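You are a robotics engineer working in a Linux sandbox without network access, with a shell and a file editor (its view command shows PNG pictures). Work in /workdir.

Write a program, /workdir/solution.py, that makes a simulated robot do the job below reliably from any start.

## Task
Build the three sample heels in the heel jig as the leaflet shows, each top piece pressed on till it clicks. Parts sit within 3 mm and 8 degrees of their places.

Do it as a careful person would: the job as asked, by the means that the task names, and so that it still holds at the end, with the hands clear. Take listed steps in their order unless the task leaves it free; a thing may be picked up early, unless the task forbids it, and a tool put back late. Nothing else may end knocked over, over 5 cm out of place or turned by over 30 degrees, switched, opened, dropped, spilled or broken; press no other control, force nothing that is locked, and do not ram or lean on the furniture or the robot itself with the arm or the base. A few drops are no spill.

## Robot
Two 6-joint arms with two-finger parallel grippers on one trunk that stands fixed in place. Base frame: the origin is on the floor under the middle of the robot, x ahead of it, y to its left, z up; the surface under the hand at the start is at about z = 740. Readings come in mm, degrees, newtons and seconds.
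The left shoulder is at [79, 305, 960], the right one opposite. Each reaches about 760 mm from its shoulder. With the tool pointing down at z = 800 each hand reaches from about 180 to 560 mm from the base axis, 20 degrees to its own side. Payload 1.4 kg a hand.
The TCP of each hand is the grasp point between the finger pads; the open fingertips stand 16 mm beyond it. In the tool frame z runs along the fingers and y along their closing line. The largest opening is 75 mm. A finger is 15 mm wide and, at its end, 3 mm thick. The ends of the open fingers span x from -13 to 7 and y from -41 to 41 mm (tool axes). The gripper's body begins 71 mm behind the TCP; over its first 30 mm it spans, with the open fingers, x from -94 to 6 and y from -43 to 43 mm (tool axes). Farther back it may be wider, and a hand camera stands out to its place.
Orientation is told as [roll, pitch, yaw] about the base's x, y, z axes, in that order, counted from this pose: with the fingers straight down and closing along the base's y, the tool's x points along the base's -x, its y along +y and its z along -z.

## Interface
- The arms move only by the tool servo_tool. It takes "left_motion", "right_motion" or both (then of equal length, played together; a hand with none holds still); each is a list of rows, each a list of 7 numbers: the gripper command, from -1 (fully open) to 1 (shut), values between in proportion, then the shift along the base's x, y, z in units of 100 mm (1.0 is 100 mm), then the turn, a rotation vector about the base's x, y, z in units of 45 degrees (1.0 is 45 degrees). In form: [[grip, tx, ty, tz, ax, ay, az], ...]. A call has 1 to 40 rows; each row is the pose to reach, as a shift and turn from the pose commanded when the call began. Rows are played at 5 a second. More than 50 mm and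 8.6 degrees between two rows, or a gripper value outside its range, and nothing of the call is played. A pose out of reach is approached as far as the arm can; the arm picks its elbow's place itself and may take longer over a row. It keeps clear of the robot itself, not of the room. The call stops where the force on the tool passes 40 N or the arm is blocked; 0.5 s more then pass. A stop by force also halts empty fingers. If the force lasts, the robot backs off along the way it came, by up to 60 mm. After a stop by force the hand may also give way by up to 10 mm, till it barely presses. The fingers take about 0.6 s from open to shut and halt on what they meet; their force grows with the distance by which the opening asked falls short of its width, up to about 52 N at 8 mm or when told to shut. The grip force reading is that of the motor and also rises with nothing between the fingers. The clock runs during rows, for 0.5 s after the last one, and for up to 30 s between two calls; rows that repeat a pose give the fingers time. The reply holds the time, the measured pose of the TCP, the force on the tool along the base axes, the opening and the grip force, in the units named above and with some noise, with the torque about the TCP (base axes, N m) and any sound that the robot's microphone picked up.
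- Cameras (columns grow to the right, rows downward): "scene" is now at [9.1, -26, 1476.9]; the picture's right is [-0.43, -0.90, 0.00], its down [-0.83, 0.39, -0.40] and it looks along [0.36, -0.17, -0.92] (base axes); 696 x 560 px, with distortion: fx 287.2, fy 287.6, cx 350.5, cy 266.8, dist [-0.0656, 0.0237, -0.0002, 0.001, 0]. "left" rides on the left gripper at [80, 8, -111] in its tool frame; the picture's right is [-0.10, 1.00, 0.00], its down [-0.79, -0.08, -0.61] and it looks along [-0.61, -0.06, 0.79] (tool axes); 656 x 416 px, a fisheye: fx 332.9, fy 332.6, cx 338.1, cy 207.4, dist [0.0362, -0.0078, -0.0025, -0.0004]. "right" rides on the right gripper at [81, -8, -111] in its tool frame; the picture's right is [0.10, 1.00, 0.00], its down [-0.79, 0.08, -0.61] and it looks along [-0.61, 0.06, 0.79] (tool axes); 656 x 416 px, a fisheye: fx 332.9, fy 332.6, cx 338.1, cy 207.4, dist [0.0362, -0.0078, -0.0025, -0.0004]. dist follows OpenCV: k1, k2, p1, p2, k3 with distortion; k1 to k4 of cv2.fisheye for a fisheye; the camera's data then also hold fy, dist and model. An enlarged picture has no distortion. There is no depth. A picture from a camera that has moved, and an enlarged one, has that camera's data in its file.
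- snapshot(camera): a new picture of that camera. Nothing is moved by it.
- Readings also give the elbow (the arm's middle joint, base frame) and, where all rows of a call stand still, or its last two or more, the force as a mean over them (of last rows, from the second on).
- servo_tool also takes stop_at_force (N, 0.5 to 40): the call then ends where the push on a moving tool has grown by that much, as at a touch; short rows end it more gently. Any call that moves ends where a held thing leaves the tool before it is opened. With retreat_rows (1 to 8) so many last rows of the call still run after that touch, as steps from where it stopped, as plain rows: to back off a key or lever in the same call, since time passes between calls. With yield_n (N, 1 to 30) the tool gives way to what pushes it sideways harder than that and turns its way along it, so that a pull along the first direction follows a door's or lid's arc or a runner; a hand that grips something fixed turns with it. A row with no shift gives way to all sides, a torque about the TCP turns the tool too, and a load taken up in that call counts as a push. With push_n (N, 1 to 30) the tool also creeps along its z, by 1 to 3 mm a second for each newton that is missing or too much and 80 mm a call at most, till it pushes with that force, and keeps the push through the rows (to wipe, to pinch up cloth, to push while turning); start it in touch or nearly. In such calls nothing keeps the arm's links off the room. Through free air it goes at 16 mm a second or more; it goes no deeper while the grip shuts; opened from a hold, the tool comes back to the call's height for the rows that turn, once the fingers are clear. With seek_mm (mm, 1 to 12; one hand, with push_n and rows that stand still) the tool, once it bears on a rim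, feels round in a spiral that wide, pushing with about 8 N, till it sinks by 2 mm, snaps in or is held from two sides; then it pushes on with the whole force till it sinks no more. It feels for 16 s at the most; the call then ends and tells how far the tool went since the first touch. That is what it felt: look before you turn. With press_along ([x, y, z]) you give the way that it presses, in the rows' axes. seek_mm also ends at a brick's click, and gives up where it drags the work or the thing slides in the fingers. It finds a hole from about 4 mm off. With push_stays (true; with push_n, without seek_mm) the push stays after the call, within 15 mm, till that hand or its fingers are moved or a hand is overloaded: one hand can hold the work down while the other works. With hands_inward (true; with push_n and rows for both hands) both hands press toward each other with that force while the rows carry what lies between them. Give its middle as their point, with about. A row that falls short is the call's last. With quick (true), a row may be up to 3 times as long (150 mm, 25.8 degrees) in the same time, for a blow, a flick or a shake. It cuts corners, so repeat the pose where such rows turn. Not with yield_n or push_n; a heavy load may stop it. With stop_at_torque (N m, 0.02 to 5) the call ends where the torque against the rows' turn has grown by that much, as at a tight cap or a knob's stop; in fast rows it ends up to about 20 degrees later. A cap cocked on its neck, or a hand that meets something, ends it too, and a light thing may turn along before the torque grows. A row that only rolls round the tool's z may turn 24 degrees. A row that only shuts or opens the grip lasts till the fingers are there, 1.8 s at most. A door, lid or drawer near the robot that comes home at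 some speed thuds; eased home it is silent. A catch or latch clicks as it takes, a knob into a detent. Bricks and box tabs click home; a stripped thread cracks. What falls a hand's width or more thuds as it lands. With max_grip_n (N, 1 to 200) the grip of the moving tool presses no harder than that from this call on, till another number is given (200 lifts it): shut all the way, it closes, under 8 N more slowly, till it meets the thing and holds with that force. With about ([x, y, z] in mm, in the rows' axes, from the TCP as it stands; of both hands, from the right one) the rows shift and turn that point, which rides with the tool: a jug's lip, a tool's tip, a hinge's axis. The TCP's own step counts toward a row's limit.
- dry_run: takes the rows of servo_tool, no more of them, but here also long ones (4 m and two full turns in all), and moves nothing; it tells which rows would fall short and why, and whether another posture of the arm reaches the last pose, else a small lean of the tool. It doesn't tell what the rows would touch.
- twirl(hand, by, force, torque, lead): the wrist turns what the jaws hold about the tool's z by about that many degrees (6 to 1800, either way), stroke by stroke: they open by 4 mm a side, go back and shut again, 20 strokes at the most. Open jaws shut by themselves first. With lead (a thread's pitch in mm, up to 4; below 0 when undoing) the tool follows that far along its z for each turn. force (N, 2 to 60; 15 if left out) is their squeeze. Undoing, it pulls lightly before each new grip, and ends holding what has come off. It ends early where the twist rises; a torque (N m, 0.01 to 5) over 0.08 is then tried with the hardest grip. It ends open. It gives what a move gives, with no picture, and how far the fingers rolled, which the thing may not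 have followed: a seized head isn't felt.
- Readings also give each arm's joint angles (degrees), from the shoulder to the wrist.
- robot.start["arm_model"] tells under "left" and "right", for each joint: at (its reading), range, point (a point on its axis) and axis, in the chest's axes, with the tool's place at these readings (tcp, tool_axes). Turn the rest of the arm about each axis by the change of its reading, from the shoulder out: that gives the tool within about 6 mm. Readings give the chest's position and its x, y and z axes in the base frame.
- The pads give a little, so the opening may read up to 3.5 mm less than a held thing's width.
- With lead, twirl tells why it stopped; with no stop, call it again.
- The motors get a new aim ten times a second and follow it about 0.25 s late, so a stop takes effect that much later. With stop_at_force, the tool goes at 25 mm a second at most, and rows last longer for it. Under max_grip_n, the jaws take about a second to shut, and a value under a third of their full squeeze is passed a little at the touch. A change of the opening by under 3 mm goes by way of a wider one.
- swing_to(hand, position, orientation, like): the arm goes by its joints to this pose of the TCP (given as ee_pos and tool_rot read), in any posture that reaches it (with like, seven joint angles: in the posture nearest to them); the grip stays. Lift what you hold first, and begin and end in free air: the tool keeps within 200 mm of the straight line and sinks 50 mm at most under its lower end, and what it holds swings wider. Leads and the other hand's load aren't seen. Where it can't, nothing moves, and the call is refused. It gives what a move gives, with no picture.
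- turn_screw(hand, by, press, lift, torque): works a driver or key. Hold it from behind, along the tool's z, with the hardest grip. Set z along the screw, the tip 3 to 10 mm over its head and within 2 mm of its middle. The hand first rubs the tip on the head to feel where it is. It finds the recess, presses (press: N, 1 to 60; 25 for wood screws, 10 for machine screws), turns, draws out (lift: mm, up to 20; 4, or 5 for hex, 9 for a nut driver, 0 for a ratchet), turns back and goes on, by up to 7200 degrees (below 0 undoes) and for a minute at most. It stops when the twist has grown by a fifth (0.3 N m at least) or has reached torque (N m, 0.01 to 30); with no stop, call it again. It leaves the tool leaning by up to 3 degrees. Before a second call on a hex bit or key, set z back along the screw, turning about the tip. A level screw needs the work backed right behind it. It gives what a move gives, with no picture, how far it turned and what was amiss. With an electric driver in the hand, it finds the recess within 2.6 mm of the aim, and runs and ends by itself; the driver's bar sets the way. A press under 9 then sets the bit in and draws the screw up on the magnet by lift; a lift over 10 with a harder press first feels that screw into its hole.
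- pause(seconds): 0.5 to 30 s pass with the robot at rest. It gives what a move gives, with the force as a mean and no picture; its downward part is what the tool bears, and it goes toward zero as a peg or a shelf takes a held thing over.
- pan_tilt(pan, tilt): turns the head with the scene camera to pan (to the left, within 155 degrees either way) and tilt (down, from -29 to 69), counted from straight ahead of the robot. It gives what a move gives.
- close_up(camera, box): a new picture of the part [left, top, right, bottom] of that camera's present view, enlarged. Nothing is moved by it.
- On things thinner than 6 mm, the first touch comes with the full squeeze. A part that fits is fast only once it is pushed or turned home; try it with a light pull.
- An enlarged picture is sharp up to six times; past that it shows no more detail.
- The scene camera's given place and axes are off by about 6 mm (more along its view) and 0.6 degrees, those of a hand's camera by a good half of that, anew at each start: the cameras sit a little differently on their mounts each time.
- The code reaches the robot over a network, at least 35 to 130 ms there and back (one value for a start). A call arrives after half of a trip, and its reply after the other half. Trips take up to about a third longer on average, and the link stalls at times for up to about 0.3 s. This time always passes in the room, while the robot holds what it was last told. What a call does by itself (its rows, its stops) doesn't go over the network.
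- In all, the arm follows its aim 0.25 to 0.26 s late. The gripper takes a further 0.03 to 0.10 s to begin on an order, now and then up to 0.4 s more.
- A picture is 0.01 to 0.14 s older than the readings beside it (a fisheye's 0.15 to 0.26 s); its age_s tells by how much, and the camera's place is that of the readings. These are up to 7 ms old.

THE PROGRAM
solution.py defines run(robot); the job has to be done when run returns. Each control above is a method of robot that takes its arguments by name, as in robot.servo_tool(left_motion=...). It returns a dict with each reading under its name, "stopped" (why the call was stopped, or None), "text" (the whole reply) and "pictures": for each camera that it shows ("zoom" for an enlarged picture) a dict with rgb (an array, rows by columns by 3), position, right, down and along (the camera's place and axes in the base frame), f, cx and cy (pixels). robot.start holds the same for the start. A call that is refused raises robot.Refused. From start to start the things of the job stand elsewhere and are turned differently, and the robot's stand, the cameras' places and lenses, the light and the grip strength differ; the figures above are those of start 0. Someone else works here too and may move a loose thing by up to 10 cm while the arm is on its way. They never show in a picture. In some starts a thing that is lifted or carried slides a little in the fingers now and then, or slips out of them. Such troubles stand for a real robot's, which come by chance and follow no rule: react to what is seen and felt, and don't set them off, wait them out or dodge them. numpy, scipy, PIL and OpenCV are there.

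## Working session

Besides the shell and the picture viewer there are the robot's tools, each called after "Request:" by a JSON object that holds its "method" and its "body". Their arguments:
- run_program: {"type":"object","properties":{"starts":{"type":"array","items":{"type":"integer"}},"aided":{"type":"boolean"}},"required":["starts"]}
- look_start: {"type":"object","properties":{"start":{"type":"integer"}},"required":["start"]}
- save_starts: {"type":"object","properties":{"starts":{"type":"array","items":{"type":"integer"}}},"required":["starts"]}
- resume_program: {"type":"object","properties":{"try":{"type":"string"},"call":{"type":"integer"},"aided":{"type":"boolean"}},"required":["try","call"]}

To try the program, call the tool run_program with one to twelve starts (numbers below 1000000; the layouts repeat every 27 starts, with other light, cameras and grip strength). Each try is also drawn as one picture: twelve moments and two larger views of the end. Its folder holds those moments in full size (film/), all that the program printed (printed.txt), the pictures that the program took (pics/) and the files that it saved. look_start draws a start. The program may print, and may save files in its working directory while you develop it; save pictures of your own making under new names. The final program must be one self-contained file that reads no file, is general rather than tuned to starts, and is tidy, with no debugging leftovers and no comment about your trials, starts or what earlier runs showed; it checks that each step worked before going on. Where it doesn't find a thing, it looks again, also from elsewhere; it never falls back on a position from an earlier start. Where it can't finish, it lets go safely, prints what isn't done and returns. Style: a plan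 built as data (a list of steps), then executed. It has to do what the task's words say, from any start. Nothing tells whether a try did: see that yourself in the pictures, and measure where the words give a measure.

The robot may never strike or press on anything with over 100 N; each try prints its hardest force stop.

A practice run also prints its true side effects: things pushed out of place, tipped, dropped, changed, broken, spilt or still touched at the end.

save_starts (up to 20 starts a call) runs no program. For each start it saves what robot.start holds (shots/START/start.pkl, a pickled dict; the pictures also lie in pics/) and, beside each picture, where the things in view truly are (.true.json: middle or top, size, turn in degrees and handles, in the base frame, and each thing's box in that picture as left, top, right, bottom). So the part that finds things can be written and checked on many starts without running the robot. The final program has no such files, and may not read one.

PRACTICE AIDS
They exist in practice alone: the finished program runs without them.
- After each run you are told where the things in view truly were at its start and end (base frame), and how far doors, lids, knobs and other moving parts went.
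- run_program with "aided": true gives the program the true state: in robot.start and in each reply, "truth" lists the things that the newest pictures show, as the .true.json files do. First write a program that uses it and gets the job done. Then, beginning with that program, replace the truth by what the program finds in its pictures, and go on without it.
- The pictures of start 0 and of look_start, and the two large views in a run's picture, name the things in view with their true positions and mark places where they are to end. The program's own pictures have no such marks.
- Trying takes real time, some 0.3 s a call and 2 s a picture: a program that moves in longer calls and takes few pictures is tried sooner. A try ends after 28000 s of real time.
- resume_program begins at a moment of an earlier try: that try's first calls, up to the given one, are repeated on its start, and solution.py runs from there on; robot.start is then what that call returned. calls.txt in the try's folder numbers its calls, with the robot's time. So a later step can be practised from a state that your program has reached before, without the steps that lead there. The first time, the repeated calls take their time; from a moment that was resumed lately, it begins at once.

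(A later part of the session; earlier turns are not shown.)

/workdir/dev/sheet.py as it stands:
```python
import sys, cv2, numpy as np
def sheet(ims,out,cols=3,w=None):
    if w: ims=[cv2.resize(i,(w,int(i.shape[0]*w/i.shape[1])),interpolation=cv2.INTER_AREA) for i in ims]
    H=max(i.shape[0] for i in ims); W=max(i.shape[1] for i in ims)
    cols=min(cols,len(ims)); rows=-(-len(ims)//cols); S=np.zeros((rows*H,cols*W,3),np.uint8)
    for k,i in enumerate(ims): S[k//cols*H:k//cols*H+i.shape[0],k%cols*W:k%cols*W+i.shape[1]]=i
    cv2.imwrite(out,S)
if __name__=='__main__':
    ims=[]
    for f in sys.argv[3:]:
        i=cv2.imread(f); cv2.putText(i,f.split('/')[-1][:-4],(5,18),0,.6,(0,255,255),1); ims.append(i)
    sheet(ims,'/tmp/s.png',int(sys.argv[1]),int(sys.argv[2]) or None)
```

```bash
cd /workdir/dev; cat src/70_job.py
```

```text
# ------------------------------------------------------------------------------------------ job

PARKED = {'left': hand_pose((150, 520, 935), 60, 0), 'right': hand_pose((150, -520, 935), -60, 0)}
# Where each hand's camera goes to search the table: x and y of the left hand, mirrored for the right.
LOOKOUTS = [(430, 60), (560, 200), (330, 120), (330, 400), (520, 460)]
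TROUBLES_A_STEP, MOVES_A_STEP, TRIES_AT_ENTRY = 3, 14, 10


def hover_over(hand, height):
    """A pose above this one, drawn back as far as the camera needs to see what is under the fingers."""
    return pose((*(-45 * hand[:2, 2]), height)) @ hand


def bounds(form, place, growth=1.0):
    return moved(place, column(growth * form.outline, 0, form.top))


class Job:
    def __init__(self, robot):
        self.robot = robot
        self.arms = {side: Arm(robot, side) for side in SIDES}
        self.bench = Bench()
        self.router = Router(self.bench)

    # Finding things

    def park(self, arm):
        if not arm.parked:
            arm.opening = arm.opening if arm.load else WIDEST
            arm.travel(PARKED[arm.side], self.bench.floor)
            arm.parked = True

    def take_arm(self, side):
        for arm in self.arms.values():
            if arm.side != side:
                self.park(arm)
        return self.arms[side]

    def survey(self):
        """Finds the jig and the loose parts with the head camera; the hand cameras search for what it misses."""
        for arm in self.arms.values():
            self.park(arm)
        self.robot.pan_tilt(pan=0, tilt=58)
        self.robot.pause(seconds=0.5)
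        overview = Picture(self.robot.snapshot(camera='scene')['pictures']['scene'])

        def zoom(points):
            box = overview.box(moved(inverse(overview.pose), points), 0)
            return Picture(self.robot.close_up(camera='scene', box=box)['pictures']['zoom'])

        if self.bench.jig is None:
            self.bench.find_jig(overview, zoom)
        self.bench.loose = [part for part in self.bench.loose if part.pose[2, 3] > PLATE]
        self.bench.find_parts([(zoom(rectangle(*tile, TABLE)), tile) for tile in TILES], 1.0)
        for side, (x, y) in product(SIDES, LOOKOUTS):
            if self.bench.missing():
                y *= np.sign(ARM_FOOT[side][1])
                arm = self.take_arm(side)
                arm.travel(hand_pose((x, y, 900), np.degrees(np.arctan2(y - ARM_FOOT[side][1], x)), 0), self.bench.floor)
                self.bench.find_parts([(arm.look(), ((x - 150, y - 190), (x + 210, y + 190)))], 10.0)

    def sight(self, arm, part):
        """Looks at a loose part, and learns from it where the hand is."""
        form, doubt = part.form, np.hypot(arm.doubt[0], part.doubt)
        picture = arm.look(bounds(form, part.pose, 1 + doubt / 10))
        DEV['tag'] = 'sight ' + form.name  #dev
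        found = fit(picture, lambda x: [(form, arm.camera(x[:6]) @ part.pose @ lying(0, 0, x[6]))],
                    (doubt, doubt, *arm.doubt[2:], 1.5 + 0.4 * part.doubt), arm.screens())
        note('sight', form.name, found.values, found.quality, found.count)  #dev
        if found.quality < 0.65:
            raise Trouble(f'the {form.name} is not where it was')
        share = 1.0 if length(found.values[:2]) > 3 * doubt else (part.doubt / doubt)**2
        shift = np.r_[share * found.values[:2], 0]
        arm.correct(found.values[:6] - np.r_[shift, 0, 0, 0])
        part.pose, part.doubt = pose(-shift) @ part.pose @ lying(0, 0, found.values[6]), 1.0

    def sight_load(self, arm, picture):
        """Finds how the part sits between the fingers."""
        load, seen, best = arm.load, inverse(arm.mount), Fit(None, 0.0, 0)
        DEV['tag'] = 'load'  #dev
        for pitch, yaw in ((0, 0), (0, 15), (0, -15), (15, 0), (-15, 0)):
            if best.quality < 0.72 and arm.holds():
                guess = load.pose @ pose(turn=(0, pitch, yaw))
                found = fit(picture, lambda x: [(load.form, seen @ guess @ pose(x[:3], x[3:]))],
                            (3, 3, 2, 2, 4, 5), arm.screens()[:1])
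                note('load', pitch, yaw, found.values, found.quality, found.count, 'gap', arm.gap)  #dev
                if found.quality > best.quality:
                    best = found._replace(values=guess @ pose(found.values[:3], found.values[3:]))
        if best.quality < 0.5:
            raise Trouble(f'the {load.form.name} is not in the fingers as it should be')
        load.pose = best.values

    def sight_pocket(self, arm, pocket):
        """Looks at a pocket, its stack and the hand's load, and learns where the hand is."""
        bench, stack = self.bench, self.bench.stacks[pocket]
        middle = np.array(POCKETS[pocket])
        points = [moved(bench.jig, rectangle(middle - (32 if stack else 52, 34), middle + (40, 34), 0))]
        points += [bounds(part.form, bench.jig @ part.pose, 0.5) for part in stack[:1]]
        points += [bounds(arm.load.form, arm.load_pose())] if arm.load else []
        picture = arm.look(np.vstack(points), 4 * arm.doubt[0] + 6)
        if arm.load:
            self.sight_load(arm, picture)

        def bodies(x):
            jig = arm.camera(x[:6]) @ bench.jig
            base = jig @ stack[0].pose @ lying(*x[7:10], x[6]) @ inverse(stack[0].pose) if stack else None
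            return [(JIG, jig)] + [(part.form, base @ (nudged(part.pose, x[7 + 3 * n:]) if n else part.pose))
                                   for n, part in enumerate(stack)]

        neighbours = [(part.form, arm.camera() @ part.pose) for part in bench.built(but=pocket)]
        DEV['tag'] = 'pocket ' + pocket  #dev
        found = fit(picture, bodies, (*arm.doubt, 0.3, *(0.6, 0.6, 1.5) * len(stack)), arm.screens() + neighbours)
        note('pocket', pocket, found.values[:10], found.quality, found.count)  #dev
        if found.quality < 0.5:
            raise Trouble(f'the {pocket} pocket was not seen')
        back = inverse(arm.camera(found.values[:6]) @ bench.jig)
        for part, (_, place) in zip(stack, bodies(found.values)[1:]):
            part.pose = back @ place
        arm.correct(found.values[:6])
        if stack: note('  stack', *[np.r_[p.pose[:3, 3], yaw_of(p.pose)] for p in stack])  #dev
        return picture

    def misfit(self, arm, pocket):
        """Looks how the load stands to its place in the pocket: its pose, seen from there."""
        self.sight_pocket(arm, pocket)
        return inverse(self.bench.jig @ self.bench.place_for(pocket)) @ arm.load_pose()

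    # Handling parts

    def pick(self, arm, part, grasp):
        form = part.form
        arm.opening = grasp.opening
        arm.travel(hover_over(part.pose @ grasp.pose, max(55, form.top + 30)), self.bench.floor)
        if not arm.measured:
            arm.measure_mount()
        self.sight(arm, part)
        heights = (form.top + 22, form.height + 8)
        for _ in range(4):
            arm.move(*(raised(part.pose @ grasp.pose, height) for height in heights))
            self.sight(arm, part)
            miss = (inverse(part.pose @ grasp.pose) @ raised(arm.true_pose(), -heights[-1]))[:3, 3]
            if abs(miss[1]) < min(3.5, (grasp.opening - grasp.width) / 4) and length(miss) < 6:
                break
            heights = heights[-1:]
        target = moved(part.pose @ grasp.pose, PAD)
        for _ in range(3):
            arm.lower(PAD, target)
            miss = moved(arm.true_pose(), PAD) - target
            if miss[2] < 1.2:
                break
        if miss[2] > 3.5:
            raise Trouble(f'the fingers did not get down to the {form.name}')
        held = inverse(arm.true_pose()) @ part.pose
        held[1, 3] = inverse(grasp.pose)[1, 3]
        arm.grip(0)
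        if arm.holds():
            self.bench.loose.remove(part)
            arm.load = Part(form, held)
        if not grasp.width - 12 < arm.gap < grasp.width + 4:
            raise Trouble(f'the fingers did not close on the {form.name}')

    def release(self, arm, rise):
        """Lets go, and draws the open fingers up."""
        arm.grip(arm.gap + 14)
        arm.load = None
        arm.move(raised(arm.true_pose(), rise))

    def put_down(self, arm, spot):
        """Lowers the load onto a spot of the table until the hand feels it there, and lets go."""
        load = arm.load
        arm.travel(hover_over(spot @ inverse(load.pose), 35), self.bench.floor)
        with suppress(Trouble):
            self.sight_load(arm, arm.look(bounds(load.form, arm.load_pose()), 25))
        arm.move(raised(spot @ inverse(load.pose), 12))
        for depth in (5, 10, 15, 20):
            arm.lower(load.pose[:3, 3], spot[:3, 3] - (0, 0, depth), touching=True)
            place = arm.load_pose()
            if place[2, 3] > TABLE - depth + 3:
                break
        note(' PUT', place[:3, 3], depth)  #dev
        self.bench.loose.append(Part(load.form, lying(*place[:2, 3], yaw_of(place), TABLE), arm.doubt[0]))
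        self.release(arm, load.form.top + 15)

    def line_up(self, arm, pocket, height):
        """Brings the load level over its place in the pocket, at this height."""
        def goal(rise):
            return raised(self.bench.jig @ self.bench.place_for(pocket), rise) @ inverse(arm.load.pose)

        arm.travel(hover_over(goal(height), 16), self.bench.floor)
        self.sight_pocket(arm, pocket)
        tips = moved(inverse(arm.load.pose), Fingers(arm.gap).rings[:, 0].reshape(-1, 3))
        note(' TIPS', tips[:, 2].min(), tips.mean(0))  #dev
        if tips[:, 2].min() < (4.5 if arm.load.form.pins else -0.5):
            raise Trouble(f'the {arm.load.form.name} is held too low')
        for _ in range(4):
            arm.move(goal(height))
            off = self.misfit(arm, pocket)
            note(' OFF', off[:3, 3] - (0, 0, height), turn_of(off))  #dev
            if length(off[:2, 3]) < 5 and length(turn_of(off)) < 1.5:
                return

    def enter(self, arm, pocket, entry):
        """Lowers the load, again and again with a better aim, till it sinks below the pins' tips or the rim.

        Returns its height over its place.
        """
        bias = np.zeros(2)
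        for attempt in range(TRIES_AT_ENTRY):
            point, place = arm.load.pose[:3, 3], (self.bench.jig @ self.bench.place_for(pocket))[:3, 3]
            arm.lower(point, place + (*bias, entry - 7), run_up=18, touching=True)
            bias -= (0.8 if attempt < 2 else 0.5) * (arm.load_pose()[:3, 3] - place)[:2]
            for second_look in (False, True):
                if arm.clicked:
                    return 0.0
                off = self.misfit(arm, pocket)
                note(' IN', attempt, off[:3, 3] - (0, 0, entry), turn_of(off), 'entry', entry)  #dev
                if off[2, 3] < entry - 3 and length(off[:2, 3]) < 2.5:
                    return off[2, 3]
                if second_look or length(off[:2, 3]) > 1.2:
                    break
                arm.press(5)
            if length(turn_of(off)) > 4:
                self.line_up(arm, pocket, entry + 12)
        raise Trouble(f'the {arm.load.form.name} did not go in')

    def slide_home(self, arm, pocket, height):
        for push in (3, 8, 14):
            if height > 2:
                arm.lower(arm.load.pose[:3, 3], arm.load_pose()[:3, 3] - (0, 0, height + push), touching=True)
                off = self.misfit(arm, pocket)
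                height = off[2, 3]
                note(' HOME', off[:3, 3], turn_of(off))  #dev

    def press_on(self, arm):
        """Presses the top piece harder and harder till it clicks. After that it must not be lifted."""
        with suppress(Trouble):
            for force in (6, 10, 14, 18):
                if not arm.clicked:
                    arm.press(force)
            arm.press(0)

    def check(self, arm, pocket):
        """Looks whether the part that was let go last lies in its place; if not, it counts as loose."""
        stack = self.bench.stacks[pocket]
        part = stack[-1]
        picture = self.sight_pocket(arm, pocket)
        place = self.bench.jig @ part.pose
        DEV['tag'] = 'check'  #dev
        found = fit(picture, lambda x: [(part.form, arm.camera() @ place @ pose(x[:3], x[3:]))], (2, 2, 3, 3, 3, 2),
                    arm.screens() + [(other.form, arm.camera() @ self.bench.jig @ other.pose) for other in stack[:-1]])
        note(' CHECK', found.values, found.quality, found.count)  #dev
        if found.quality > 0.6 and (length(found.values[:3]) > 3 or length(found.values[3:]) > 5):
            self.bench.loose.append(Part(stack.pop().form, place @ pose(found.values[:3], found.values[3:])))
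            raise Trouble(f'the {part.form.name} does not lie in its place')

    def insert(self, arm, step):
        pocket, stack = step.pocket, self.bench.stacks[step.pocket]
        entry = stack[0].form.pins + (stack[0].pose - self.bench.place_for(pocket))[2, 3] if stack else RIM
        self.line_up(arm, pocket, entry + 12)
        arm.clicked = False
        height = self.enter(arm, pocket, entry)
        if step.action == 'cap':
            self.press_on(arm)
        else:
            self.slide_home(arm, pocket, height)
        stack.append(Part(step.form, self.bench.place_for(pocket)))
        self.release(arm, max(entry, step.form.top) + 12)
        self.check(arm, pocket)
        if step.action == 'cap' and not arm.clicked: note('!! NO CLICK')  #dev

    # Steps

    def next_move(self, step):
        """The part to move next for this step, with its route; nothing if the step is done."""
        if step.action == 'fetch':
            moves = (self.router.next_move([part], pocket_of(part.form), direct=False) for part in self.router.shut_in())
            return next((move for move in moves if move[1]), None)
        if any(part.form is step.form for part in self.bench.stacks[step.pocket]):
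            return None
        parts = [part for part in self.bench.loose if part.form is step.form]
        part, route = self.router.next_move(parts, step.pocket)
        if not route:
            raise Trouble(f'the {step.form.name} is out of reach' if parts else f'the {step.form.name} was not found')
        return part, route

    def let_go(self, arm):
        """Frees the hand: what it holds is put down on a free spot."""
        if arm.load and arm.holds():
            form, things = arm.load.form, self.bench.around()
            start = Route(0.0, arm.side, Grasp(inverse(arm.load.pose), arm.gap, arm.gap + 14, 0.0), None)
            route = self.router.detour([start], self.router.finishes(form, pocket_of(form)), things)
            if not route:
                raise Trouble(f'there is no free spot for the {form.name}')
            self.put_down(arm, route.spot)
        arm.load = None

    def recover(self):
        for arm in self.arms.values():
            if not arm.parked:
                self.router.failures[arm.side].append(arm.goal)
            self.let_go(arm)
            arm.forget()
        self.survey()

    def carry_out(self, step):
        """Moves parts till the step is done, and starts afresh after a trouble. Tells whether it was done."""
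        troubles, unsure = 0, self.bench.jig is None
        self.router.failures = {side: [] for side in SIDES}
        for _ in range(MOVES_A_STEP):
            try:
                if unsure:
                    self.recover()
                move, unsure = self.next_move(step), False
                if not move:
                    return True
                part, route = move
                note('== STEP', step.action, step.pocket, part.form.name, route.side, yaw_of(route.grasp.pose @ FINGERS_DOWN), tilt_of(route.grasp.pose @ FINGERS_DOWN), part.pose[:2, 3], route.spot is not None and route.spot[:2, 3], route.cost, 't', self.arms[route.side].reply['t'])  #dev
                arm = self.take_arm(route.side)
                self.pick(arm, part, route.grasp)
                if route.spot is None:
                    self.insert(arm, step)
                else:
                    self.put_down(arm, route.spot)
            except (Trouble, self.robot.Refused) as trouble:
                print(f'Trouble: {trouble}.')
                note('!! TROUBLE', str(trouble))  #dev
                troubles, unsure = troubles + 1, True
                if troubles == TROUBLES_A_STEP:
                    break
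        return False

    def stand_clear(self):
        for arm in self.arms.values():
            for _ in range(3):
                with suppress(Trouble, self.robot.Refused):
                    self.let_go(arm)
                    self.park(arm)


def run(robot):
    job = Job(robot)
    left = list(PLAN)
    while left and (job.carry_out(left[0]) or left[0].action == 'fetch'):
        del left[0]
    job.stand_clear()
    for step in left:
        print(f'Not done: the {step.form.name} of the {step.pocket} heel.')
    if not left:
        print('The three heels are built.')
```

```bash
cd /workdir/dev; cat src/30_vision.py; cat ctx.sh ed.py build.py; ls /workdir /workdir/runs 2>/dev/null | tr '\n' ' '
```

```text
# ------------------------------------------------------------------------------------- pictures

WIDEST_SHIFT, FEWEST_POINTS, SEED_SPACING = 90, 25, 16.0


def sample(image, pixels):
    pixels = np.clip(pixels, -1e4, 1e4).astype(np.float32)
    return cv2.remap(image, pixels[..., 0], pixels[..., 1], cv2.INTER_LINEAR, borderMode=cv2.BORDER_REPLICATE)


class Picture:
    def __init__(self, data):
        self.image = cv2.GaussianBlur(data['rgb'].astype(np.float32), (0, 0), 0.7)
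        self.size = np.array(self.image.shape[1::-1])
        left, _, right = np.linalg.svd(np.column_stack([data['right'], data['down'], data['along']]))
        self.pose = pose(data['position'])
        self.pose[:3, :3] = left @ right
        self.focal = np.array([data['f'], data.get('fy', data['f'])])
        self.centre = np.array([data['cx'], data['cy']])
        self.lens, self.bend = data.get('model'), data.get('dist')
        self.edge_maps = None

    def pixels(self, points):
        """Where points, given in the camera's frame, show."""
        flat = points[..., :2] / np.maximum(points[..., 2:], 1e-3)
        radius = length(flat)[..., None] + 1e-9
        if self.lens == 'fisheye':
            angle = np.arctan(radius)
            flat = flat * angle / radius * (1 + sum(k * angle**(2 * n + 2) for n, k in enumerate(self.bend)))
        elif self.lens:
            flat = flat * (1 + self.bend[0] * radius**2 + self.bend[1] * radius**4)
        return flat * self.focal + self.centre

    def shows(self, pixels):
        return ((pixels > 4) & (pixels < self.size - 5)).all(-1)

    def box(self, points, margin):
        """The part of this picture that holds these points of the camera's frame."""
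        pixels = self.pixels(points)
        low = np.clip(pixels.min(0) - margin, 0, self.size - 80)
        high = np.clip(pixels.max(0) + margin, low + 80, self.size)
        return [int(value) for value in (*low, *high)]

    def likely_shifts(self, pixels, normals, reach):
        """The shifts, up to reach pixels, that put many of these points on edges, each with its votes."""
        if self.edge_maps is None:
            half = cv2.pyrDown(self.image)
            slopes = [cv2.Sobel(half, -1, 1 - axis, axis) / 8 for axis in (0, 1)]
            across = [length(np.cos(angle) * slopes[0] + np.sin(angle) * slopes[1])
                      for angle in np.arange(12) * np.pi / 12]
            clear = [np.maximum(across[n] - 2 * across[n - 6], 0).astype(np.float32) for n in range(12)]
            soft = [cv2.GaussianBlur(cv2.dilate(m / (m + 3), np.ones((3, 3))), (0, 0), 1.2) for m in clear]
            self.edge_maps = [np.pad(edge_map, WIDEST_SHIFT // 2) for edge_map in soft]
        reach = int(reach / 2)
        span = 2 * reach + 1
        votes = np.zeros((span, span), np.float32)
        bins = np.round(np.arctan2(normals[:, 1], normals[:, 0]) * 12 / np.pi).astype(int) % 12
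        for (u, v), index in zip(np.round(pixels / 2).astype(int) + WIDEST_SHIFT // 2 - reach, bins):
            votes += self.edge_maps[index][v:v + span, u:u + span]
        rows, columns = np.nonzero((votes == cv2.dilate(votes, np.ones((7, 7)))) & (votes >= 0.7 * votes.max()))
        return [(votes[row, column], 2.0 * (np.array([column, row]) - reach)) for row, column in zip(rows, columns)]

    def nearest_edges(self, pixels, normals, printed, scale):
        """How far along each normal the likeliest edge lies, and how strong it is."""
        steps = np.arange(-int(3 * scale) - 2, int(3 * scale) + 3.0)
        line = pixels[:, None] + steps[:, None] * normals[:, None]
        sideways = normals[:, None, ::-1] * (-1.5, 1.5)
        profile = sum(sample(self.image, line + k * sideways) for k in (-1, 0, 1)) / 3
        change = (profile[:, 2:] - profile[:, :-2]) / 2
        slope = np.where(printed[:, None], np.maximum(-change.sum(2), 0) / np.sqrt(3), length(change))
        before, here, after = slope[:, :-2], slope[:, 1:-1], slope[:, 2:]
        peak = (here > before) & (here >= after) & (here > 1.5)
        offsets = steps[2:-2] + peak * 0.5 * (before - after) / np.minimum(before - 2 * here + after, -1e-6)
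        best = np.arange(len(pixels)), (peak * np.sqrt(here) * np.exp(-0.5 * (offsets / scale)**2)).argmax(1)
        return offsets[best], (peak * here)[best]


Fit = namedtuple('Fit', 'values quality count')


class Sketch:
    """The visible edges of some bodies in a picture, and how they move with a few unknowns.

    bodies(values) lists forms with their poses in the camera's frame; screens only hide things.
    """

    def __init__(self, picture, bodies, values, screens):
        listed = bodies(values)
        nudged = [bodies(values + step) for step in 1e-3 * np.eye(len(values))]
        pieces, rates = [], []
        for index, (form, place) in enumerate(listed):
            edges = form.edges(inverse(place)[:3, 3])
            points = moved(place, edges.points)
            pieces.append(edges._replace(points=points, tangents=edges.tangents @ place[:3, :3].T))
            rates.append(np.stack([1e3 * (moved(other[index][1], edges.points) - points) for other in nudged], -1))
        edges = joined(pieces)
        seen = (edges.weights > 0) & (edges.points[:, 2] > 20) & picture.shows(picture.pixels(edges.points))
        for form, place in [*listed, *screens]:
            back = inverse(place)
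            for faces, margin in form.solids:
                seen[seen] = ~behind(faces, back[:3, 3], moved(back, edges.points[seen]), margin)
        points, tangents, self.weights, self.printed = (part[seen] for part in edges)
        self.pixels = picture.pixels(points)
        lens = np.stack([100 * (picture.pixels(points + step) - self.pixels) for step in 0.01 * np.eye(3)], -1)
        self.normals = unit(np.einsum('nij,nj->ni', lens, tangents))[:, ::-1] * (1, -1)
        self.rates = lens @ np.concatenate(rates)[seen]
        self.across = np.einsum('ni,nij->nj', self.normals, self.rates)
        self.values = values

    def shifted(self, shift, spread):
        """The likeliest values that shift the whole sketch by so many pixels."""
        rates = self.rates.reshape(-1, len(spread))
        scale = 4.0 * len(self.pixels)
        wanted = np.tile(shift, len(self.pixels))
        return self.values + np.linalg.solve(rates.T @ rates / scale + np.diag(spread**-2), rates.T @ wanted / scale)

    def settle(self, picture, spread, scales):
        values = self.values
        for scale in scales:
            pixels = self.pixels + self.rates @ (values - self.values)
            offsets, strength = picture.nearest_edges(pixels, self.normals, self.printed, scale)
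            wanted = offsets + self.across @ (values - self.values)
            trust = self.weights**2 * strength / (strength + 4) / (0.8 * scale)**2
            for _ in range(3):
                misses = wanted - self.across @ (values - self.values)
                weighted = self.across.T * trust / (1 + (2 * misses / scale)**2)
                values = values + np.linalg.solve(weighted @ self.across + np.diag(spread**-2),
                                                  weighted @ misses - values / spread**2)
        self.hits = (np.abs(misses) < 1.2) & (strength > 0)
        return Fit(values, np.average(self.hits, weights=self.weights), len(self.hits))


def fit(picture, bodies, spread, screens=()):
    """Finds the unknowns, each about zero with its spread, that lay the bodies' edges on the picture's.

    The first two unknowns are shifts; where they are very unsure, a grid of them is searched.
    """
    spread = np.array(spread, float)
    local = np.r_[np.minimum(spread[:2], SEED_SPACING / 4), spread[2:]]
    seeds = int(np.round((3 * spread[0]) / SEED_SPACING)) if spread[0] > local[0] else 0
    guesses = []
    for seed in np.ndindex(2 * seeds + 1, 2 * seeds + 1):
        sketch = Sketch(picture, bodies, np.r_[SEED_SPACING * (np.array(seed) - seeds), 0 * spread[2:]], screens)
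        if len(sketch.pixels) >= FEWEST_POINTS:
            reach = min(8 + 3 * length(sketch.rates.mean(0) * local).max(), WIDEST_SHIFT)
            guesses += [(votes, sketch, shift) for votes, shift in picture.likely_shifts(sketch.pixels, sketch.normals, reach)]
    best = Fit(0 * spread, 0.0, 0)
    kept = None  #dev
    for _, sketch, shift in sorted(guesses, key=lambda guess: -guess[0])[:6]:
        found = Fit(sketch.shifted(shift, local), 0.0, 0)
        for scales in ((5, 4, 3), (3, 2, 1.5), (1.5, 1.2)):
            sketch = Sketch(picture, bodies, found.values, screens)
            if len(sketch.pixels) < FEWEST_POINTS:
                break
            found = sketch.settle(picture, spread, scales)
        else:
            best = max(best, found, key=lambda candidate: candidate.quality)
            kept = sketch if best is found else kept  #dev
        if best.quality > 0.85:
            break
    dev_draw(picture, kept, best)  #dev
    return best


# The tones of the parts' tops, less the table's: log red / green, log blue / green, log brightness.
TONES = {'table': (0, 0, 0), 'orange': (0.64, -0.74, -0.08), 'tan': (0.31, -0.46, 0.28),
         'brown': (0.47, -0.36, -0.46), 'cream': (0.20, -0.29, 0.47), 'red': (0.89, -0.21, -0.39),
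         'grey': (0.13, -0.12, 0.02), 'black': (0.15, -0.13, -0.64)}
Sighting = namedtuple('Sighting', 'score pose')


class TopView:
    """A part of a picture redrawn as seen from above, one cell a millimetre, sorted by colour."""
    level = TABLE + 8

    def __init__(self, picture, low, high, screens=()):
        self.low, self.eye = np.array(low, float), picture.pose[:3, 3]
        x, y = np.meshgrid(np.arange(low[0], high[0]), np.arange(low[1], high[1]), indexing='ij')
        pixels = picture.pixels(moved(inverse(picture.pose), np.dstack([x, y, np.full(x.shape, self.level)])))
        self.seen = picture.shows(pixels)
        for points in screens:
            self.seen &= ~self.shadow(points, self.low, x.shape)
        logs = np.log(cv2.GaussianBlur(sample(picture.image, pixels), (0, 0), 0.8) + 6)
        tones = np.dstack([logs[..., 0] - logs[..., 1], logs[..., 2] - logs[..., 1], logs.mean(2)])
        blue = np.where(self.seen, 2 * tones[..., 1] - tones[..., 0], -9)
        bluest = np.percentile(blue[self.seen], 85) if self.seen.any() else -9
        overall = np.median(tones[np.abs(blue - bluest) < 0.12], axis=0)
        plain = (self.seen & (length((tones - overall) / (0.07, 0.07, 0.6)) < 1)).astype(np.float32)[..., None]
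        nearby = cv2.blur(plain, (91, 91))[..., None] + 0.02
        tones -= (cv2.blur(tones * plain, (91, 91)) + 0.02 * overall) / nearby
        misfits = np.stack([length((tones - tone) / (0.07, 0.07, 0.5 if name == 'table' else 0.22))
                            for name, tone in TONES.items()])
        self.colours = np.where(self.seen & (misfits.min(0) < 3.5), misfits.argmin(0), -1)
        self.table = self.colours == 0

    def shadow(self, points, low, shape):
        """The cells that the convex body round these points covers."""
        drop = (self.eye[2] - self.level) / np.maximum(self.eye[2] - points[:, 2:], 5)
        cells = (self.eye + (points - self.eye) * drop)[:, :2] - low
        hull = cv2.convexHull(np.round(16 * cells[:, ::-1]).astype(np.int32))
        return cv2.fillConvexPoly(np.zeros(shape, np.uint8), hull, 1, shift=4) > 0

    def evidence(self, colour):
        """Plus one where this colour shows and minus one on bare table."""
        return (self.colours == list(TONES).index(colour)).astype(np.float32) - self.table

    def spots(self, colour):
        """The middles of the patches of this colour that are about as big as a part."""
        filled = cv2.GaussianBlur(np.maximum(self.evidence(colour), 0), (0, 0), 12)
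        score = filled - cv2.GaussianBlur(1 - self.table.astype(np.float32), (0, 0), 50)
        peaks = (score == cv2.dilate(score, np.ones((41, 41)))) & (score > 0.05) & (filled > 0.35)
        return self.low + np.argwhere(peaks)

    def match(self, evidence, corners, spot, yaws, slack):
        """Where near the spot, and at which yaw, the body's shadow best covers the evidence."""
        half = int(length(corners[:, :2]).max()) + 22
        cell = np.round(spot - self.low).astype(int)
        window = np.pad(evidence, half + slack)[cell[0]:, cell[1]:][:2 * (half + slack), :2 * (half + slack)]
        spot, best = self.low + cell, Sighting(-1.0, None)
        for yaw in yaws:
            inside = self.shadow(moved(lying(*spot, yaw), corners), spot - half, (2 * half, 2 * half))
            ring = (cv2.dilate(inside.astype(np.uint8), np.ones((15, 15))) > 0) & ~inside
            pattern = (inside.astype(np.float32) - ring) / (inside.sum() + ring.sum())
            _, score, _, (dy, dx) = cv2.minMaxLoc(cv2.matchTemplate(window, pattern.astype(np.float32), cv2.TM_CCORR))
            if score > best.score:
                best = Sighting(score, lying(*(spot + (dx, dy) - slack), yaw))
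        return best

    def sightings(self, form):
        """The places where this form may lie, the likeliest first."""
        evidence, corners = self.evidence(form.colour), form.corners + (0, 0, TABLE)
        found = [self.match(evidence, corners, spot, range(-180, 180, 8), 14) for spot in self.spots(form.colour)]
        return sorted((Sighting(score, raised(place, TABLE)) for score, place in found if score > 0.4),
                      key=lambda sighting: -sighting.score)


def nudged(place, values):
    """A lying thing's pose, shifted along its own x and y and turned."""
    return place @ lying(*values[:3])


def refined(picture, form, place):
    """The pose of a lying thing as its edges in a picture of the head camera give it, and how well."""
    camera = inverse(picture.pose)
    found = fit(picture, lambda x: [(form, camera @ nudged(place, x) @ pose((0, 0, x[3]), (*x[4:], 0)))],
                (4, 4, 6, 2, 0.5, 0.5))
    return Sighting(found.quality, nudged(place, found.values))
#!/bin/bash
# ctx.sh run pattern before [width]
grep -vE '\] part |  stack ' /workdir/runs/$1/notes.txt | grep -B${3:-8} -E "$2" | sed -E 's/ dq \[.*//; s/ +/ /g' | cut -c1-${4:-150}
def sub(f,*pairs):
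    f='/workdir/dev/src/'+f; t=open(f).read()
    for a,b in zip(pairs[::2],pairs[1::2]):
        assert t.count(a)>=1,(f,a); t=t.replace(a,b)
    open(f,'w').write(t)
def between(f,a,b,new):
    f='/workdir/dev/src/'+f; t=open(f).read(); i=t.index(a); j=t.index(b,i) if b else len(t)
    open(f,'w').write(t[:i]+new+t[j:])
import sys, glob, re, os
os.chdir(os.path.dirname(os.path.abspath(__file__)))
def build(final=False, extra=None, upto='99'):
    out=[]
    for f in sorted(glob.glob('src/*.py')):
        if os.path.basename(f)[:2]>upto: continue
        t=open(f).read()
        if final:
            t=re.sub(r'(?ms)^ *#dev\{.*?#dev\}\n','',t)
            t=''.join(l for l in t.splitlines(True) if not l.rstrip().endswith('#dev'))
        out.append(t.strip('\n')+'\n')
    if extra: out.append(open(extra).read())
    return re.sub(r'\n{4,}','\n\n\n','\n\n'.join(out))
if __name__=='__main__':
    a=sys.argv[1:]
    t=build(final='final' in a, extra=next((x for x in a if x.endswith('.py')),None))
    open('lib.py','w').write(build())
    if 'lib' not in a: open('../solution.py','w').write(t)
    compile(t,'solution.py','exec'); print(len(t.splitlines()),'lines')
/workdir: dev pics runs shots solution.py start0  /workdir/runs: 002_start0 003_start0 004_start0 005_start0 006_start0 007_start1 007_start19 008_start3 009_start3 010_start3 011_start3 012_start3 013_start3 014_start3 015_start3 016_start3 017_start3 018_start3 019_start0 019_start12 019_start4 019_start5 
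```

```bash
cd /workdir/runs; for s in 0 4 12 5; do echo "--- $s"; grep -E '== STEP|TROUBLE|mount' 019_start$s/notes.txt | sed -E 's/ +/ /g' | cut -c1-140; done | head -150
```

```text
--- 0
[7] == STEP fetch None grey top piece right -66.00 45.00 [686.47 -77.01] [ 550. -525.] 85.58 t 10.70
[8] mount right [-0.97 -0.19 -1.47 -0.08 0.04 0.03] 1.00
[10] !! TROUBLE the fingers did not close on the grey top piece
[16] == STEP seat LOW low heel seat left -90.00 10.00 [538.61 192.68] [340. 285.] 29.21 t 6.20
[17] mount left [ 2.54 4.9 -5.34 -0.29 0.01 0.04] 1.00
[20] == STEP seat LOW low heel seat left 0.00 30.00 [342.5 284.84] False 3.00 t 108.20
[23] !! TROUBLE the low heel seat is held too low
[30] == STEP seat LOW low heel seat left 0.00 40.00 [401.74 403.74] False 8.70 t 145.40
[37] == STEP seat MEDIUM medium heel seat right 0.00 18.00 [ 537.48 -385.19] False 1.20 t 59.20
[43] == STEP seat HIGH high heel seat right -90.00 35.00 [ 643.66 -249.02] [ 490. -435.] 30.95 t 224.80
[46] == STEP seat HIGH high heel seat right 0.00 10.00 [ 496.13 -436.29] False 0.00 t 249.20
[52] == STEP thread LOW large lift right 0.00 30.00 [389.51 -97.66] False 3.00 t 275.10
[59] == STEP thread MEDIUM large lift right 180.00 10.00 [ 373.69 -196.38] [ 490. -405.] 27.09 t 304.10
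[62] == STEP thread MEDIUM large lift right 0.00 18.00 [ 490.45 -404.47] False 1.72 t 332.00
[70] == STEP thread HIGH large lift left 180.00 35.00 [638.87 139.81] [ 340. -135.] 29.95 t 198.50
[73] == STEP thread HIGH large lift right 0.00 10.00 [ 341.58 -135.87] False 0.00 t 377.40
[80] == STEP thread LOW middling lift left 0.00 30.00 [437.79 198.52] False 3.00 t 409.10
[88] == STEP thread MEDIUM middling lift right 0.00 18.00 [ 420.51 -523.64] False 1.23 t 444.10
[97] == STEP thread HIGH middling lift right 0.00 10.00 [302.14 120.14] False 3.04 t 511.90
[105] == STEP thread MEDIUM small lift right 0.00 18.00 [382.54 3.29] False 1.20 t 542.40
[112] == STEP thread HIGH small lift right 180.00 10.00 [ 355.68 -365.77] [ 340. -375.] 25.23 t 568.60
[115] == STEP thread HIGH small lift right 0.00 10.00 [ 341.04 -374.98] False 0.16 t 595.40
[122] == STEP thread HIGH tiny lift right -90.00 30.00 [ 617.21 -111.65] [370. 15.] 41.06 t 625.00
[126] == STEP thread HIGH tiny lift right 0.00 10.00 [371.78 19.87] False 0.26 t 648.80
[134] == STEP cap LOW black top piece right -78.00 45.00 [ 700.82 -411.09] [ 460. -525.] 52.49 t 679.00
[136] !! TROUBLE the fingers did not close on the black top piece
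[138] !! TROUBLE the black top piece is out of reach
[140] !! TROUBLE the black top piece is out of reach
--- 4
[7] == STEP seat LOW low heel seat left 90.00 10.00 [407.39 454.62] [460. 405.] 28.25 t 5.50
[8] mount left [ 3.48 -5.66 0.23 0.09 0.16 -0.19] 0.70
[11] !! TROUBLE the fingers did not close on the low heel seat
[18] == STEP seat LOW low heel seat left 0.00 25.00 [433.38 525.93] False 2.25 t 68.50
[24] !! TROUBLE the left arm was stopped (out of reach)
[30] == STEP seat MEDIUM medium heel seat right 90.00 30.00 [ 585.11 -501.71] [ 340. -525.] 31.31 t 8.80
[31] mount right [ 3.15 -0.24 -3.82 0.37 0.13 -0.33] 0.98
[34] == STEP seat MEDIUM medium heel seat right 0.00 25.00 [ 340.98 -526.14] False 2.31 t 154.30
[41] == STEP seat HIGH high heel seat right 180.00 40.00 [ 663.28 -139.17] [ 490. -495.] 40.98 t 181.70
[44] == STEP seat HIGH high heel seat right 0.00 18.00 [ 490.17 -495.02] False 4.59 t 205.20
[47] !! TROUBLE the high heel seat is held too low
[54] == STEP seat HIGH high heel seat right 0.00 30.00 [ 372.98 -489.19] False 3.00 t 243.20
[57] !! TROUBLE the high heel seat is held too low
[64] == STEP seat HIGH high heel seat right 0.00 10.00 [ 464.27 -553.51] False 7.38 t 288.20
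[70] == STEP thread LOW large lift left 0.00 25.00 [396.44 -69.89] False 2.25 t 114.30
[76] !! TROUBLE the large lift is held too low
[83] == STEP thread LOW large lift left 0.00 35.00 [415.06 426.86] False 4.95 t 366.90
[85] !! TROUBLE the fingers did not close on the large lift
[91] == STEP thread LOW large lift left 0.00 35.00 [581.16 537.8 ] False 4.95 t 395.00
[98] == STEP thread MEDIUM large lift right 0.00 25.00 [314.86 155.24] False 2.66 t 331.60
[105] == STEP thread HIGH large lift right 180.00 18.00 [ 567.58 -360.96] [ 460. -525.] 29.15 t 468.70
[108] == STEP thread HIGH large lift right 0.00 18.00 [ 458.23 -525.21] False 2.11 t 493.00
[116] == STEP thread LOW middling lift left 90.00 18.00 [561.39 163.36] [370. 405.] 29.79 t 441.40
[118] !! TROUBLE the fingers did not close on the middling lift
[124] == STEP thread LOW middling lift left -90.00 35.00 [646.36 188.39] [370. 525.] 36.43 t 554.00
[126] !! TROUBLE the fingers did not close on the middling lift
[132] == STEP thread LOW middling lift left 168.00 25.00 [565.06 152.06] [490. 495.] 42.01 t 586.60
[134] !! TROUBLE the fingers did not close on the middling lift
--- 12
[7] == STEP seat LOW low heel seat left 180.00 10.00 [505.64 144.92] [310. 435.] 25.18 t 7.90
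[8] mount left [ 1.02 1.01 1.21 0.15 -0.02 -0.15] 1.00
[11] == STEP seat LOW low heel seat left 0.00 10.00 [311.03 435.24] False 0.21 t 65.60
[19] == STEP seat MEDIUM medium heel seat right 180.00 18.00 [ 547.14 -145.11] [ 340. -555.] 27.11 t 13.10
[20] mount right [-1.55 -0.85 -0.59 -0.17 0.09 0.06] 0.98
[23] == STEP seat MEDIUM medium heel seat right 0.00 10.00 [ 341.79 -556.68] False 0.57 t 132.70
[26] !! TROUBLE the medium heel seat is held too low
[33] == STEP seat MEDIUM medium heel seat right 0.00 18.00 [ 335.69 -534.26] False 1.20 t 172.60
[39] == STEP seat HIGH high heel seat left 0.00 40.00 [ 266.59 -106.9 ] False 19.82 t 107.70
[47] == STEP thread LOW large lift left 0.00 10.00 [295.22 0.74] False 0.00 t 252.50
[54] == STEP thread MEDIUM large lift right 180.00 12.00 [ 242.5 -303.6] [ 310. -495.] 35.50 t 215.50
[57] == STEP thread MEDIUM large lift right 0.00 10.00 [ 312.22 -495.3 ] False 0.00 t 311.10
[65] == STEP thread HIGH large lift right 0.00 12.00 [205.3 118.07] False 56.09 t 344.60
[73] == STEP thread LOW middling lift left 0.00 10.00 [381.38 149.24] False 0.39 t 290.60
[80] == STEP thread MEDIUM middling lift right 0.00 45.00 [ 626.79 -484.93] False 13.48 t 383.70
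[88] == STEP thread HIGH middling lift left 180.00 25.00 [221.79 210.54] [310. 165.] 52.39 t 416.40
[91] == STEP thread HIGH middling lift right 0.00 18.00 [309.93 166.56] False 2.16 t 455.10
[98] == STEP thread MEDIUM small lift right 180.00 10.00 [ 392.23 -277.23] [ 340. -375.] 25.16 t 514.50
[101] == STEP thread MEDIUM small lift right 0.00 10.00 [ 338.93 -374.55] False 0.07 t 538.60
[111] == STEP thread HIGH small lift left 180.00 10.00 [367.61 326.54] [310. 165.] 26.97 t 486.90
[114] == STEP thread HIGH small lift right 0.00 18.00 [308.68 165.42] False 1.93 t 586.20
[121] == STEP thread HIGH tiny lift left 0.00 45.00 [390.42 237.78] False 19.49 t 615.50
[129] == STEP cap LOW black top piece right 180.00 25.00 [ 600.99 -219.74] [340. 165.] 27.28 t 649.50
[132] == STEP cap LOW black top piece left 0.00 10.00 [340.08 163.24] False 0.03 t 686.80
[138] == STEP cap MEDIUM grey top piece right 0.00 10.00 [ 447.23 -390.67] False 0.00 t 716.00
[157] !! TROUBLE the grey top piece did not go in
[161] == STEP cap MEDIUM grey top piece right 0.00 18.00 [ 498.27 -320.81] False 1.20 t 826.70
[170] == STEP cap HIGH orange top piece left 180.00 10.00 [528.14 312.28] [310. 165.] 26.79 t 750.10
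[173] == STEP cap HIGH orange top piece right 0.00 18.00 [308.22 166.07] False 1.80 t 876.30
--- 5
[7] == STEP seat LOW low heel seat left 90.00 12.00 [249.81 255.75] [370. 555.] 36.50 t 8.20
[8] mount left [ 0.96 -2.28 -1.35 -0.01 -0.02 0.16] 1.00
[11] == STEP seat LOW low heel seat left 0.00 10.00 [370.05 554.91] False 0.00 t 73.00
[21] == STEP seat MEDIUM medium heel seat right 0.00 10.00 [ 336.67 -208.56] False 0.00 t 12.40
[22] mount right [-0.75 1.35 -2.92 0.35 0.07 -0.33] 1.00
[28] == STEP seat HIGH high heel seat right -90.00 35.00 [ 647.89 -315.96] [ 430. -405.] 30.95 t 142.30
[30] !! TROUBLE the right arm was stopped (stopped in row 9 (right hand): the held thing left the tool; the commanded pose is now the measur
[36] == STEP seat HIGH high heel seat right -90.00 35.00 [ 650.95 -314.36] [ 460. -375.] 30.95 t 164.20
[39] == STEP seat HIGH high heel seat right 0.00 10.00 [ 464.36 -375.21] False 0.00 t 199.80
[42] !! TROUBLE the high heel seat is held too low
[49] == STEP seat HIGH high heel seat right 0.00 18.00 [ 402.75 -226.23] False 1.20 t 236.00
[56] == STEP thread LOW large lift right 0.00 25.00 [554.77 -87.53] False 10.63 t 276.90
[68] == STEP thread MEDIUM large lift left 180.00 10.00 [474.79 221.95] [310. 555.] 25.24 t 117.40
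[71] == STEP thread MEDIUM large lift left 0.00 10.00 [308.75 553.19] False 0.14 t 349.60
[78] == STEP thread HIGH large lift right 180.00 25.00 [221.93 -45.04] [ 310. -555.] 50.47 t 328.20
[81] == STEP thread HIGH large lift right 0.00 10.00 [ 313.44 -555.92] False 0.00 t 415.40
[88] == STEP thread LOW middling lift left 0.00 10.00 [433.33 346.26] False 0.00 t 391.80
[95] == STEP thread MEDIUM middling lift left -90.00 10.00 [273.1 112.1] [490. 255.] 26.00 t 480.80
[98] == STEP thread MEDIUM middling lift left 0.00 10.00 [490.79 255.26] False 0.00 t 504.00
[105] == STEP thread HIGH middling lift right -78.00 0.00 [ 250.95 -293.53] [ 400. -465.] 35.01 t 456.30
[108] == STEP thread HIGH middling lift right 0.00 10.00 [ 401.11 -465.55] False 0.00 t 562.60
[115] == STEP thread MEDIUM small lift left 0.00 10.00 [421.36 443.22] False 0.02 t 539.80
[122] == STEP thread HIGH small lift right 0.00 40.00 [ 587.2 -203.08] False 27.92 t 594.60
[130] == STEP thread HIGH tiny lift left 0.00 18.00 [257.88 360.73] False 10.94 t 626.10
[149] !! TROUBLE the tiny lift did not go in
[155] == STEP thread HIGH tiny lift left 0.00 25.00 [520.17 284.64] False 2.25 t 740.30
[177] !! TROUBLE the tiny lift did not go in
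[183] == STEP thread HIGH tiny lift left 0.00 30.00 [458.66 439.12] False 3.00 t 832.50
[190] == STEP cap LOW black top piece right -90.00 18.00 [ 562.51 -296.28] [ 490. -255.] 30.29 t 660.90
[193] == STEP cap LOW black top piece right 0.00 30.00 [ 492.7 -254.71] False 3.09 t 897.20
[200] == STEP cap MEDIUM grey top piece right 0.00 30.00 [532.55 -9.61] False 3.13 t 929.30
[215] == STEP cap HIGH orange top piece left 0.00 25.00 [577.31 97.25] False 2.52 t 876.00
```

```bash
cd /workdir/runs/019_start4; python3 ../../dev/sheet.py 2 640 fit008.jpg fit031.jpg fit010.jpg fit085.jpg; sed -n 1,200p notes.txt | grep -vE '\] part ' | sed -n 1,45p | sed -E 's/ dq \[.*//; s/ +/ /g' | cut -c1-160
```

```text
[0] move [1.2 0.4 1.5] [ 0.27 0.07 -0.1 ] F [1.6 3.3 0.8] sur [ 0.31 0.09 0.29 -0.16 -0.11 0.21]
[0] move [ 0.8 -1.1 1. ] [-0.31 -0.06 -0. ] F [ 1.3 -2. 1.4] sur [-0.1 0.04 0.24 0.03 0. -0.1 ]
[1] jig [531.09 -37.84] 0.01 1.00
[7] == STEP seat LOW low heel seat left 90.00 10.00 [407.39 454.62] [460. 405.] 28.25 t 5.50
[7] move [-0.94 -0.33 -1.85] [-0.19 0.3 0.18] F [0.1 0.8 1.4] sur [-0.04 -0.29 -0.02 -0.02 0.04 0.15]
[8] mount left [ 3.48 -5.66 0.23 0.09 0.16 -0.19] 0.70
[9] sight low heel seat [18.28 -8.79 -9.61 -0.15 4.47 -1.51 0.29] 0.99 159
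[9] move [-1.7 -1.26 -1.91] [-0.25 0.61 0.03] F [-0.9 0.2 1.7] sur [ 0.08 -0.36 0.09 -0.38 -0.05 0.11]
[10] sight low heel seat [ 1.18 -2.09 -1.09 0.21 0.06 -0.06 0.19] 0.93 162
[10] move [1.87 0.17 1.7 ] [-0.05 -0.35 -0.1 ] F [-0.4 -0.7 -0.9] sur [ 0.01 0.13 0.25 -0.09 0.2 -0.05]
[11] sight low heel seat [-0.23 0.03 -1.37 0.16 0.1 0.01 -0.02] 0.95 163
[11] move [-1.9 0.06 -1.9 ] [0.17 0.36 0.01] F [-0.4 -0.5 2.5] sur [ 0. -0.18 -0. 0.18 -0.3 -0. ]
[11] grip 0 22.70 58.00
[11] !! TROUBLE the fingers did not close on the low heel seat
[11] move [-1.67 -0.69 -1.36] [ 0.05 0.56 -0.07] F [-0.1 -1.1 0.6] sur [ 0.1 -0.15 -0.06 -0.23 -0.35 -0.05]
[12] load 0 0 [ 3. 1.15 -4.31 -0.45 -1.1 0.15] 0.88 118 gap 22.70
[12] move [-1.87 0.47 -1.67] [-0.28 0.33 -0.24] F [-2.7 -1.8 -0.5] sur [-0.21 -0.28 0.07 -0.19 0.15 -0.44]
[12] move [1.25 0.63 5.23] [ 0.35 -0.57 0.05] F [-3.2 -3.1 2.4] sur [ 0. 0.88 -0. 0.02 0.01 0. ]
[12] PUT [431.49 525.79 740.29] 5
[12] grip 36.70 36.70 0.00
[12] move [ 0.4 -0.6 0.2] [ 0.18 -0.1 -0. ] F [-0.7 0. -2.1] sur [ 0. 0.17 -0.24 0.24 -0. 0. ]
[12] move [1.1 2. 1.76] [ 0.64 -0.46 0.17] F [2.4 2.6 0.4] sur [-0.08 0.27 0.21 0.28 0.16 0.1 ]
[18] == STEP seat LOW low heel seat left 0.00 25.00 [433.38 525.93] False 2.25 t 68.50
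[18] move [-0.97 0.79 -1.03] [ 0.07 -0. 0.09] F [0.3 0.9 1.5] sur [-0.15 0. -0.26 0.28 -0.04 -0.07]
[19] sight low heel seat [ 21.66 -13.74 -1.2 -0.21 -0.68 0.14 -0.14] 0.96 159
[19] move [1.15 0.32 0.92] [-0.18 0.33 0.01] F [ 0.1 -0.8 0.5] sur [ 0.09 -0.33 0.9 -0.9 -0. 0.09]
[20] sight low heel seat [ 1.23 -2.62 0.12 -0.1 -0.06 -0.05 0.32] 0.89 153
[20] move [-0.11 -1.2 0.44] [-0.13 0.09 -0.04] F [-1.7 -1.4 0.9] sur [ 0. 0.1 -0. -0.18 0.03 0. ]
[20] grip 0 53.20 57.90
[20] move [-2.11 0.14 -3.14] [ 0.45 0.64 -0.02] F [-3.6 3.4 0.8] sur [ 0.14 -0.49 0.31 -0.61 -0.11 0.08]
[21] load 0 0 [ 1.18 3.3 -0.59 0.22 -0.04 -0.27] 0.92 139 gap 53.20
[21] pocket LOW [ 1.43 27.33 -4.15 0.22 1.12 -0.95 0. ] 0.99 105
[21] TIPS 7.32 [ 4.87 -3.11 10.05]
[21] move [-2.12 2.41 -2.89] [ 0.21 0.51 -0.14] F [-4.2 3.1 0.6] sur [-0.15 0. -0.56 0.06 0.2 -0.23]
[22] load 0 0 [-0.01 0.02 0.06 -0.01 0.05 -0.09] 0.90 139 gap 53.20
[22] pocket LOW [ 0.54 1.48 -0.94 0.29 0.39 0.38 0. ] 1.00 97
[22] OFF [-2.29 4.27 -3.42] [0.74 0.74 0.19]
[22] move [1.29 0.21 4.81] [-0.29 -0.24 -0.04] F [-2.9 0.8 1.2] sur [-0. 0.55 0. -0.22 0.19 -0. ]
[23] load 0 0 [-0.79 0.13 0.39 0.03 0.04 -0.05] 0.85 139 gap 53.20
[23] pocket LOW [-0.43 -0.8 0.11 0.05 -0.06 0.01 0. ] 0.97 81
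[23] IN 0 [-0.41 -0.93 -1.29] [-0.22 0.59 -0.1 ] entry 4.80
[23] press 5 [-0. 2.71 1.48 2.42 -0.65 0.28] [-2.46 1.08 -6.23] [ 0.27 0.59 -0.15]
[24] load 0 0 [ 0.83 -0.07 0.02 -0.08 -1.23 0.08] 0.87 139 gap 53.20
[24] pocket LOW [ 1.29 0.49 1.21 0.14 -0.27 0.1 0. ] 0.91 80
[24] IN 0 [-0.96 0.28 -5.81] [-0.01 -0.35 -0.03] entry 4.80
```

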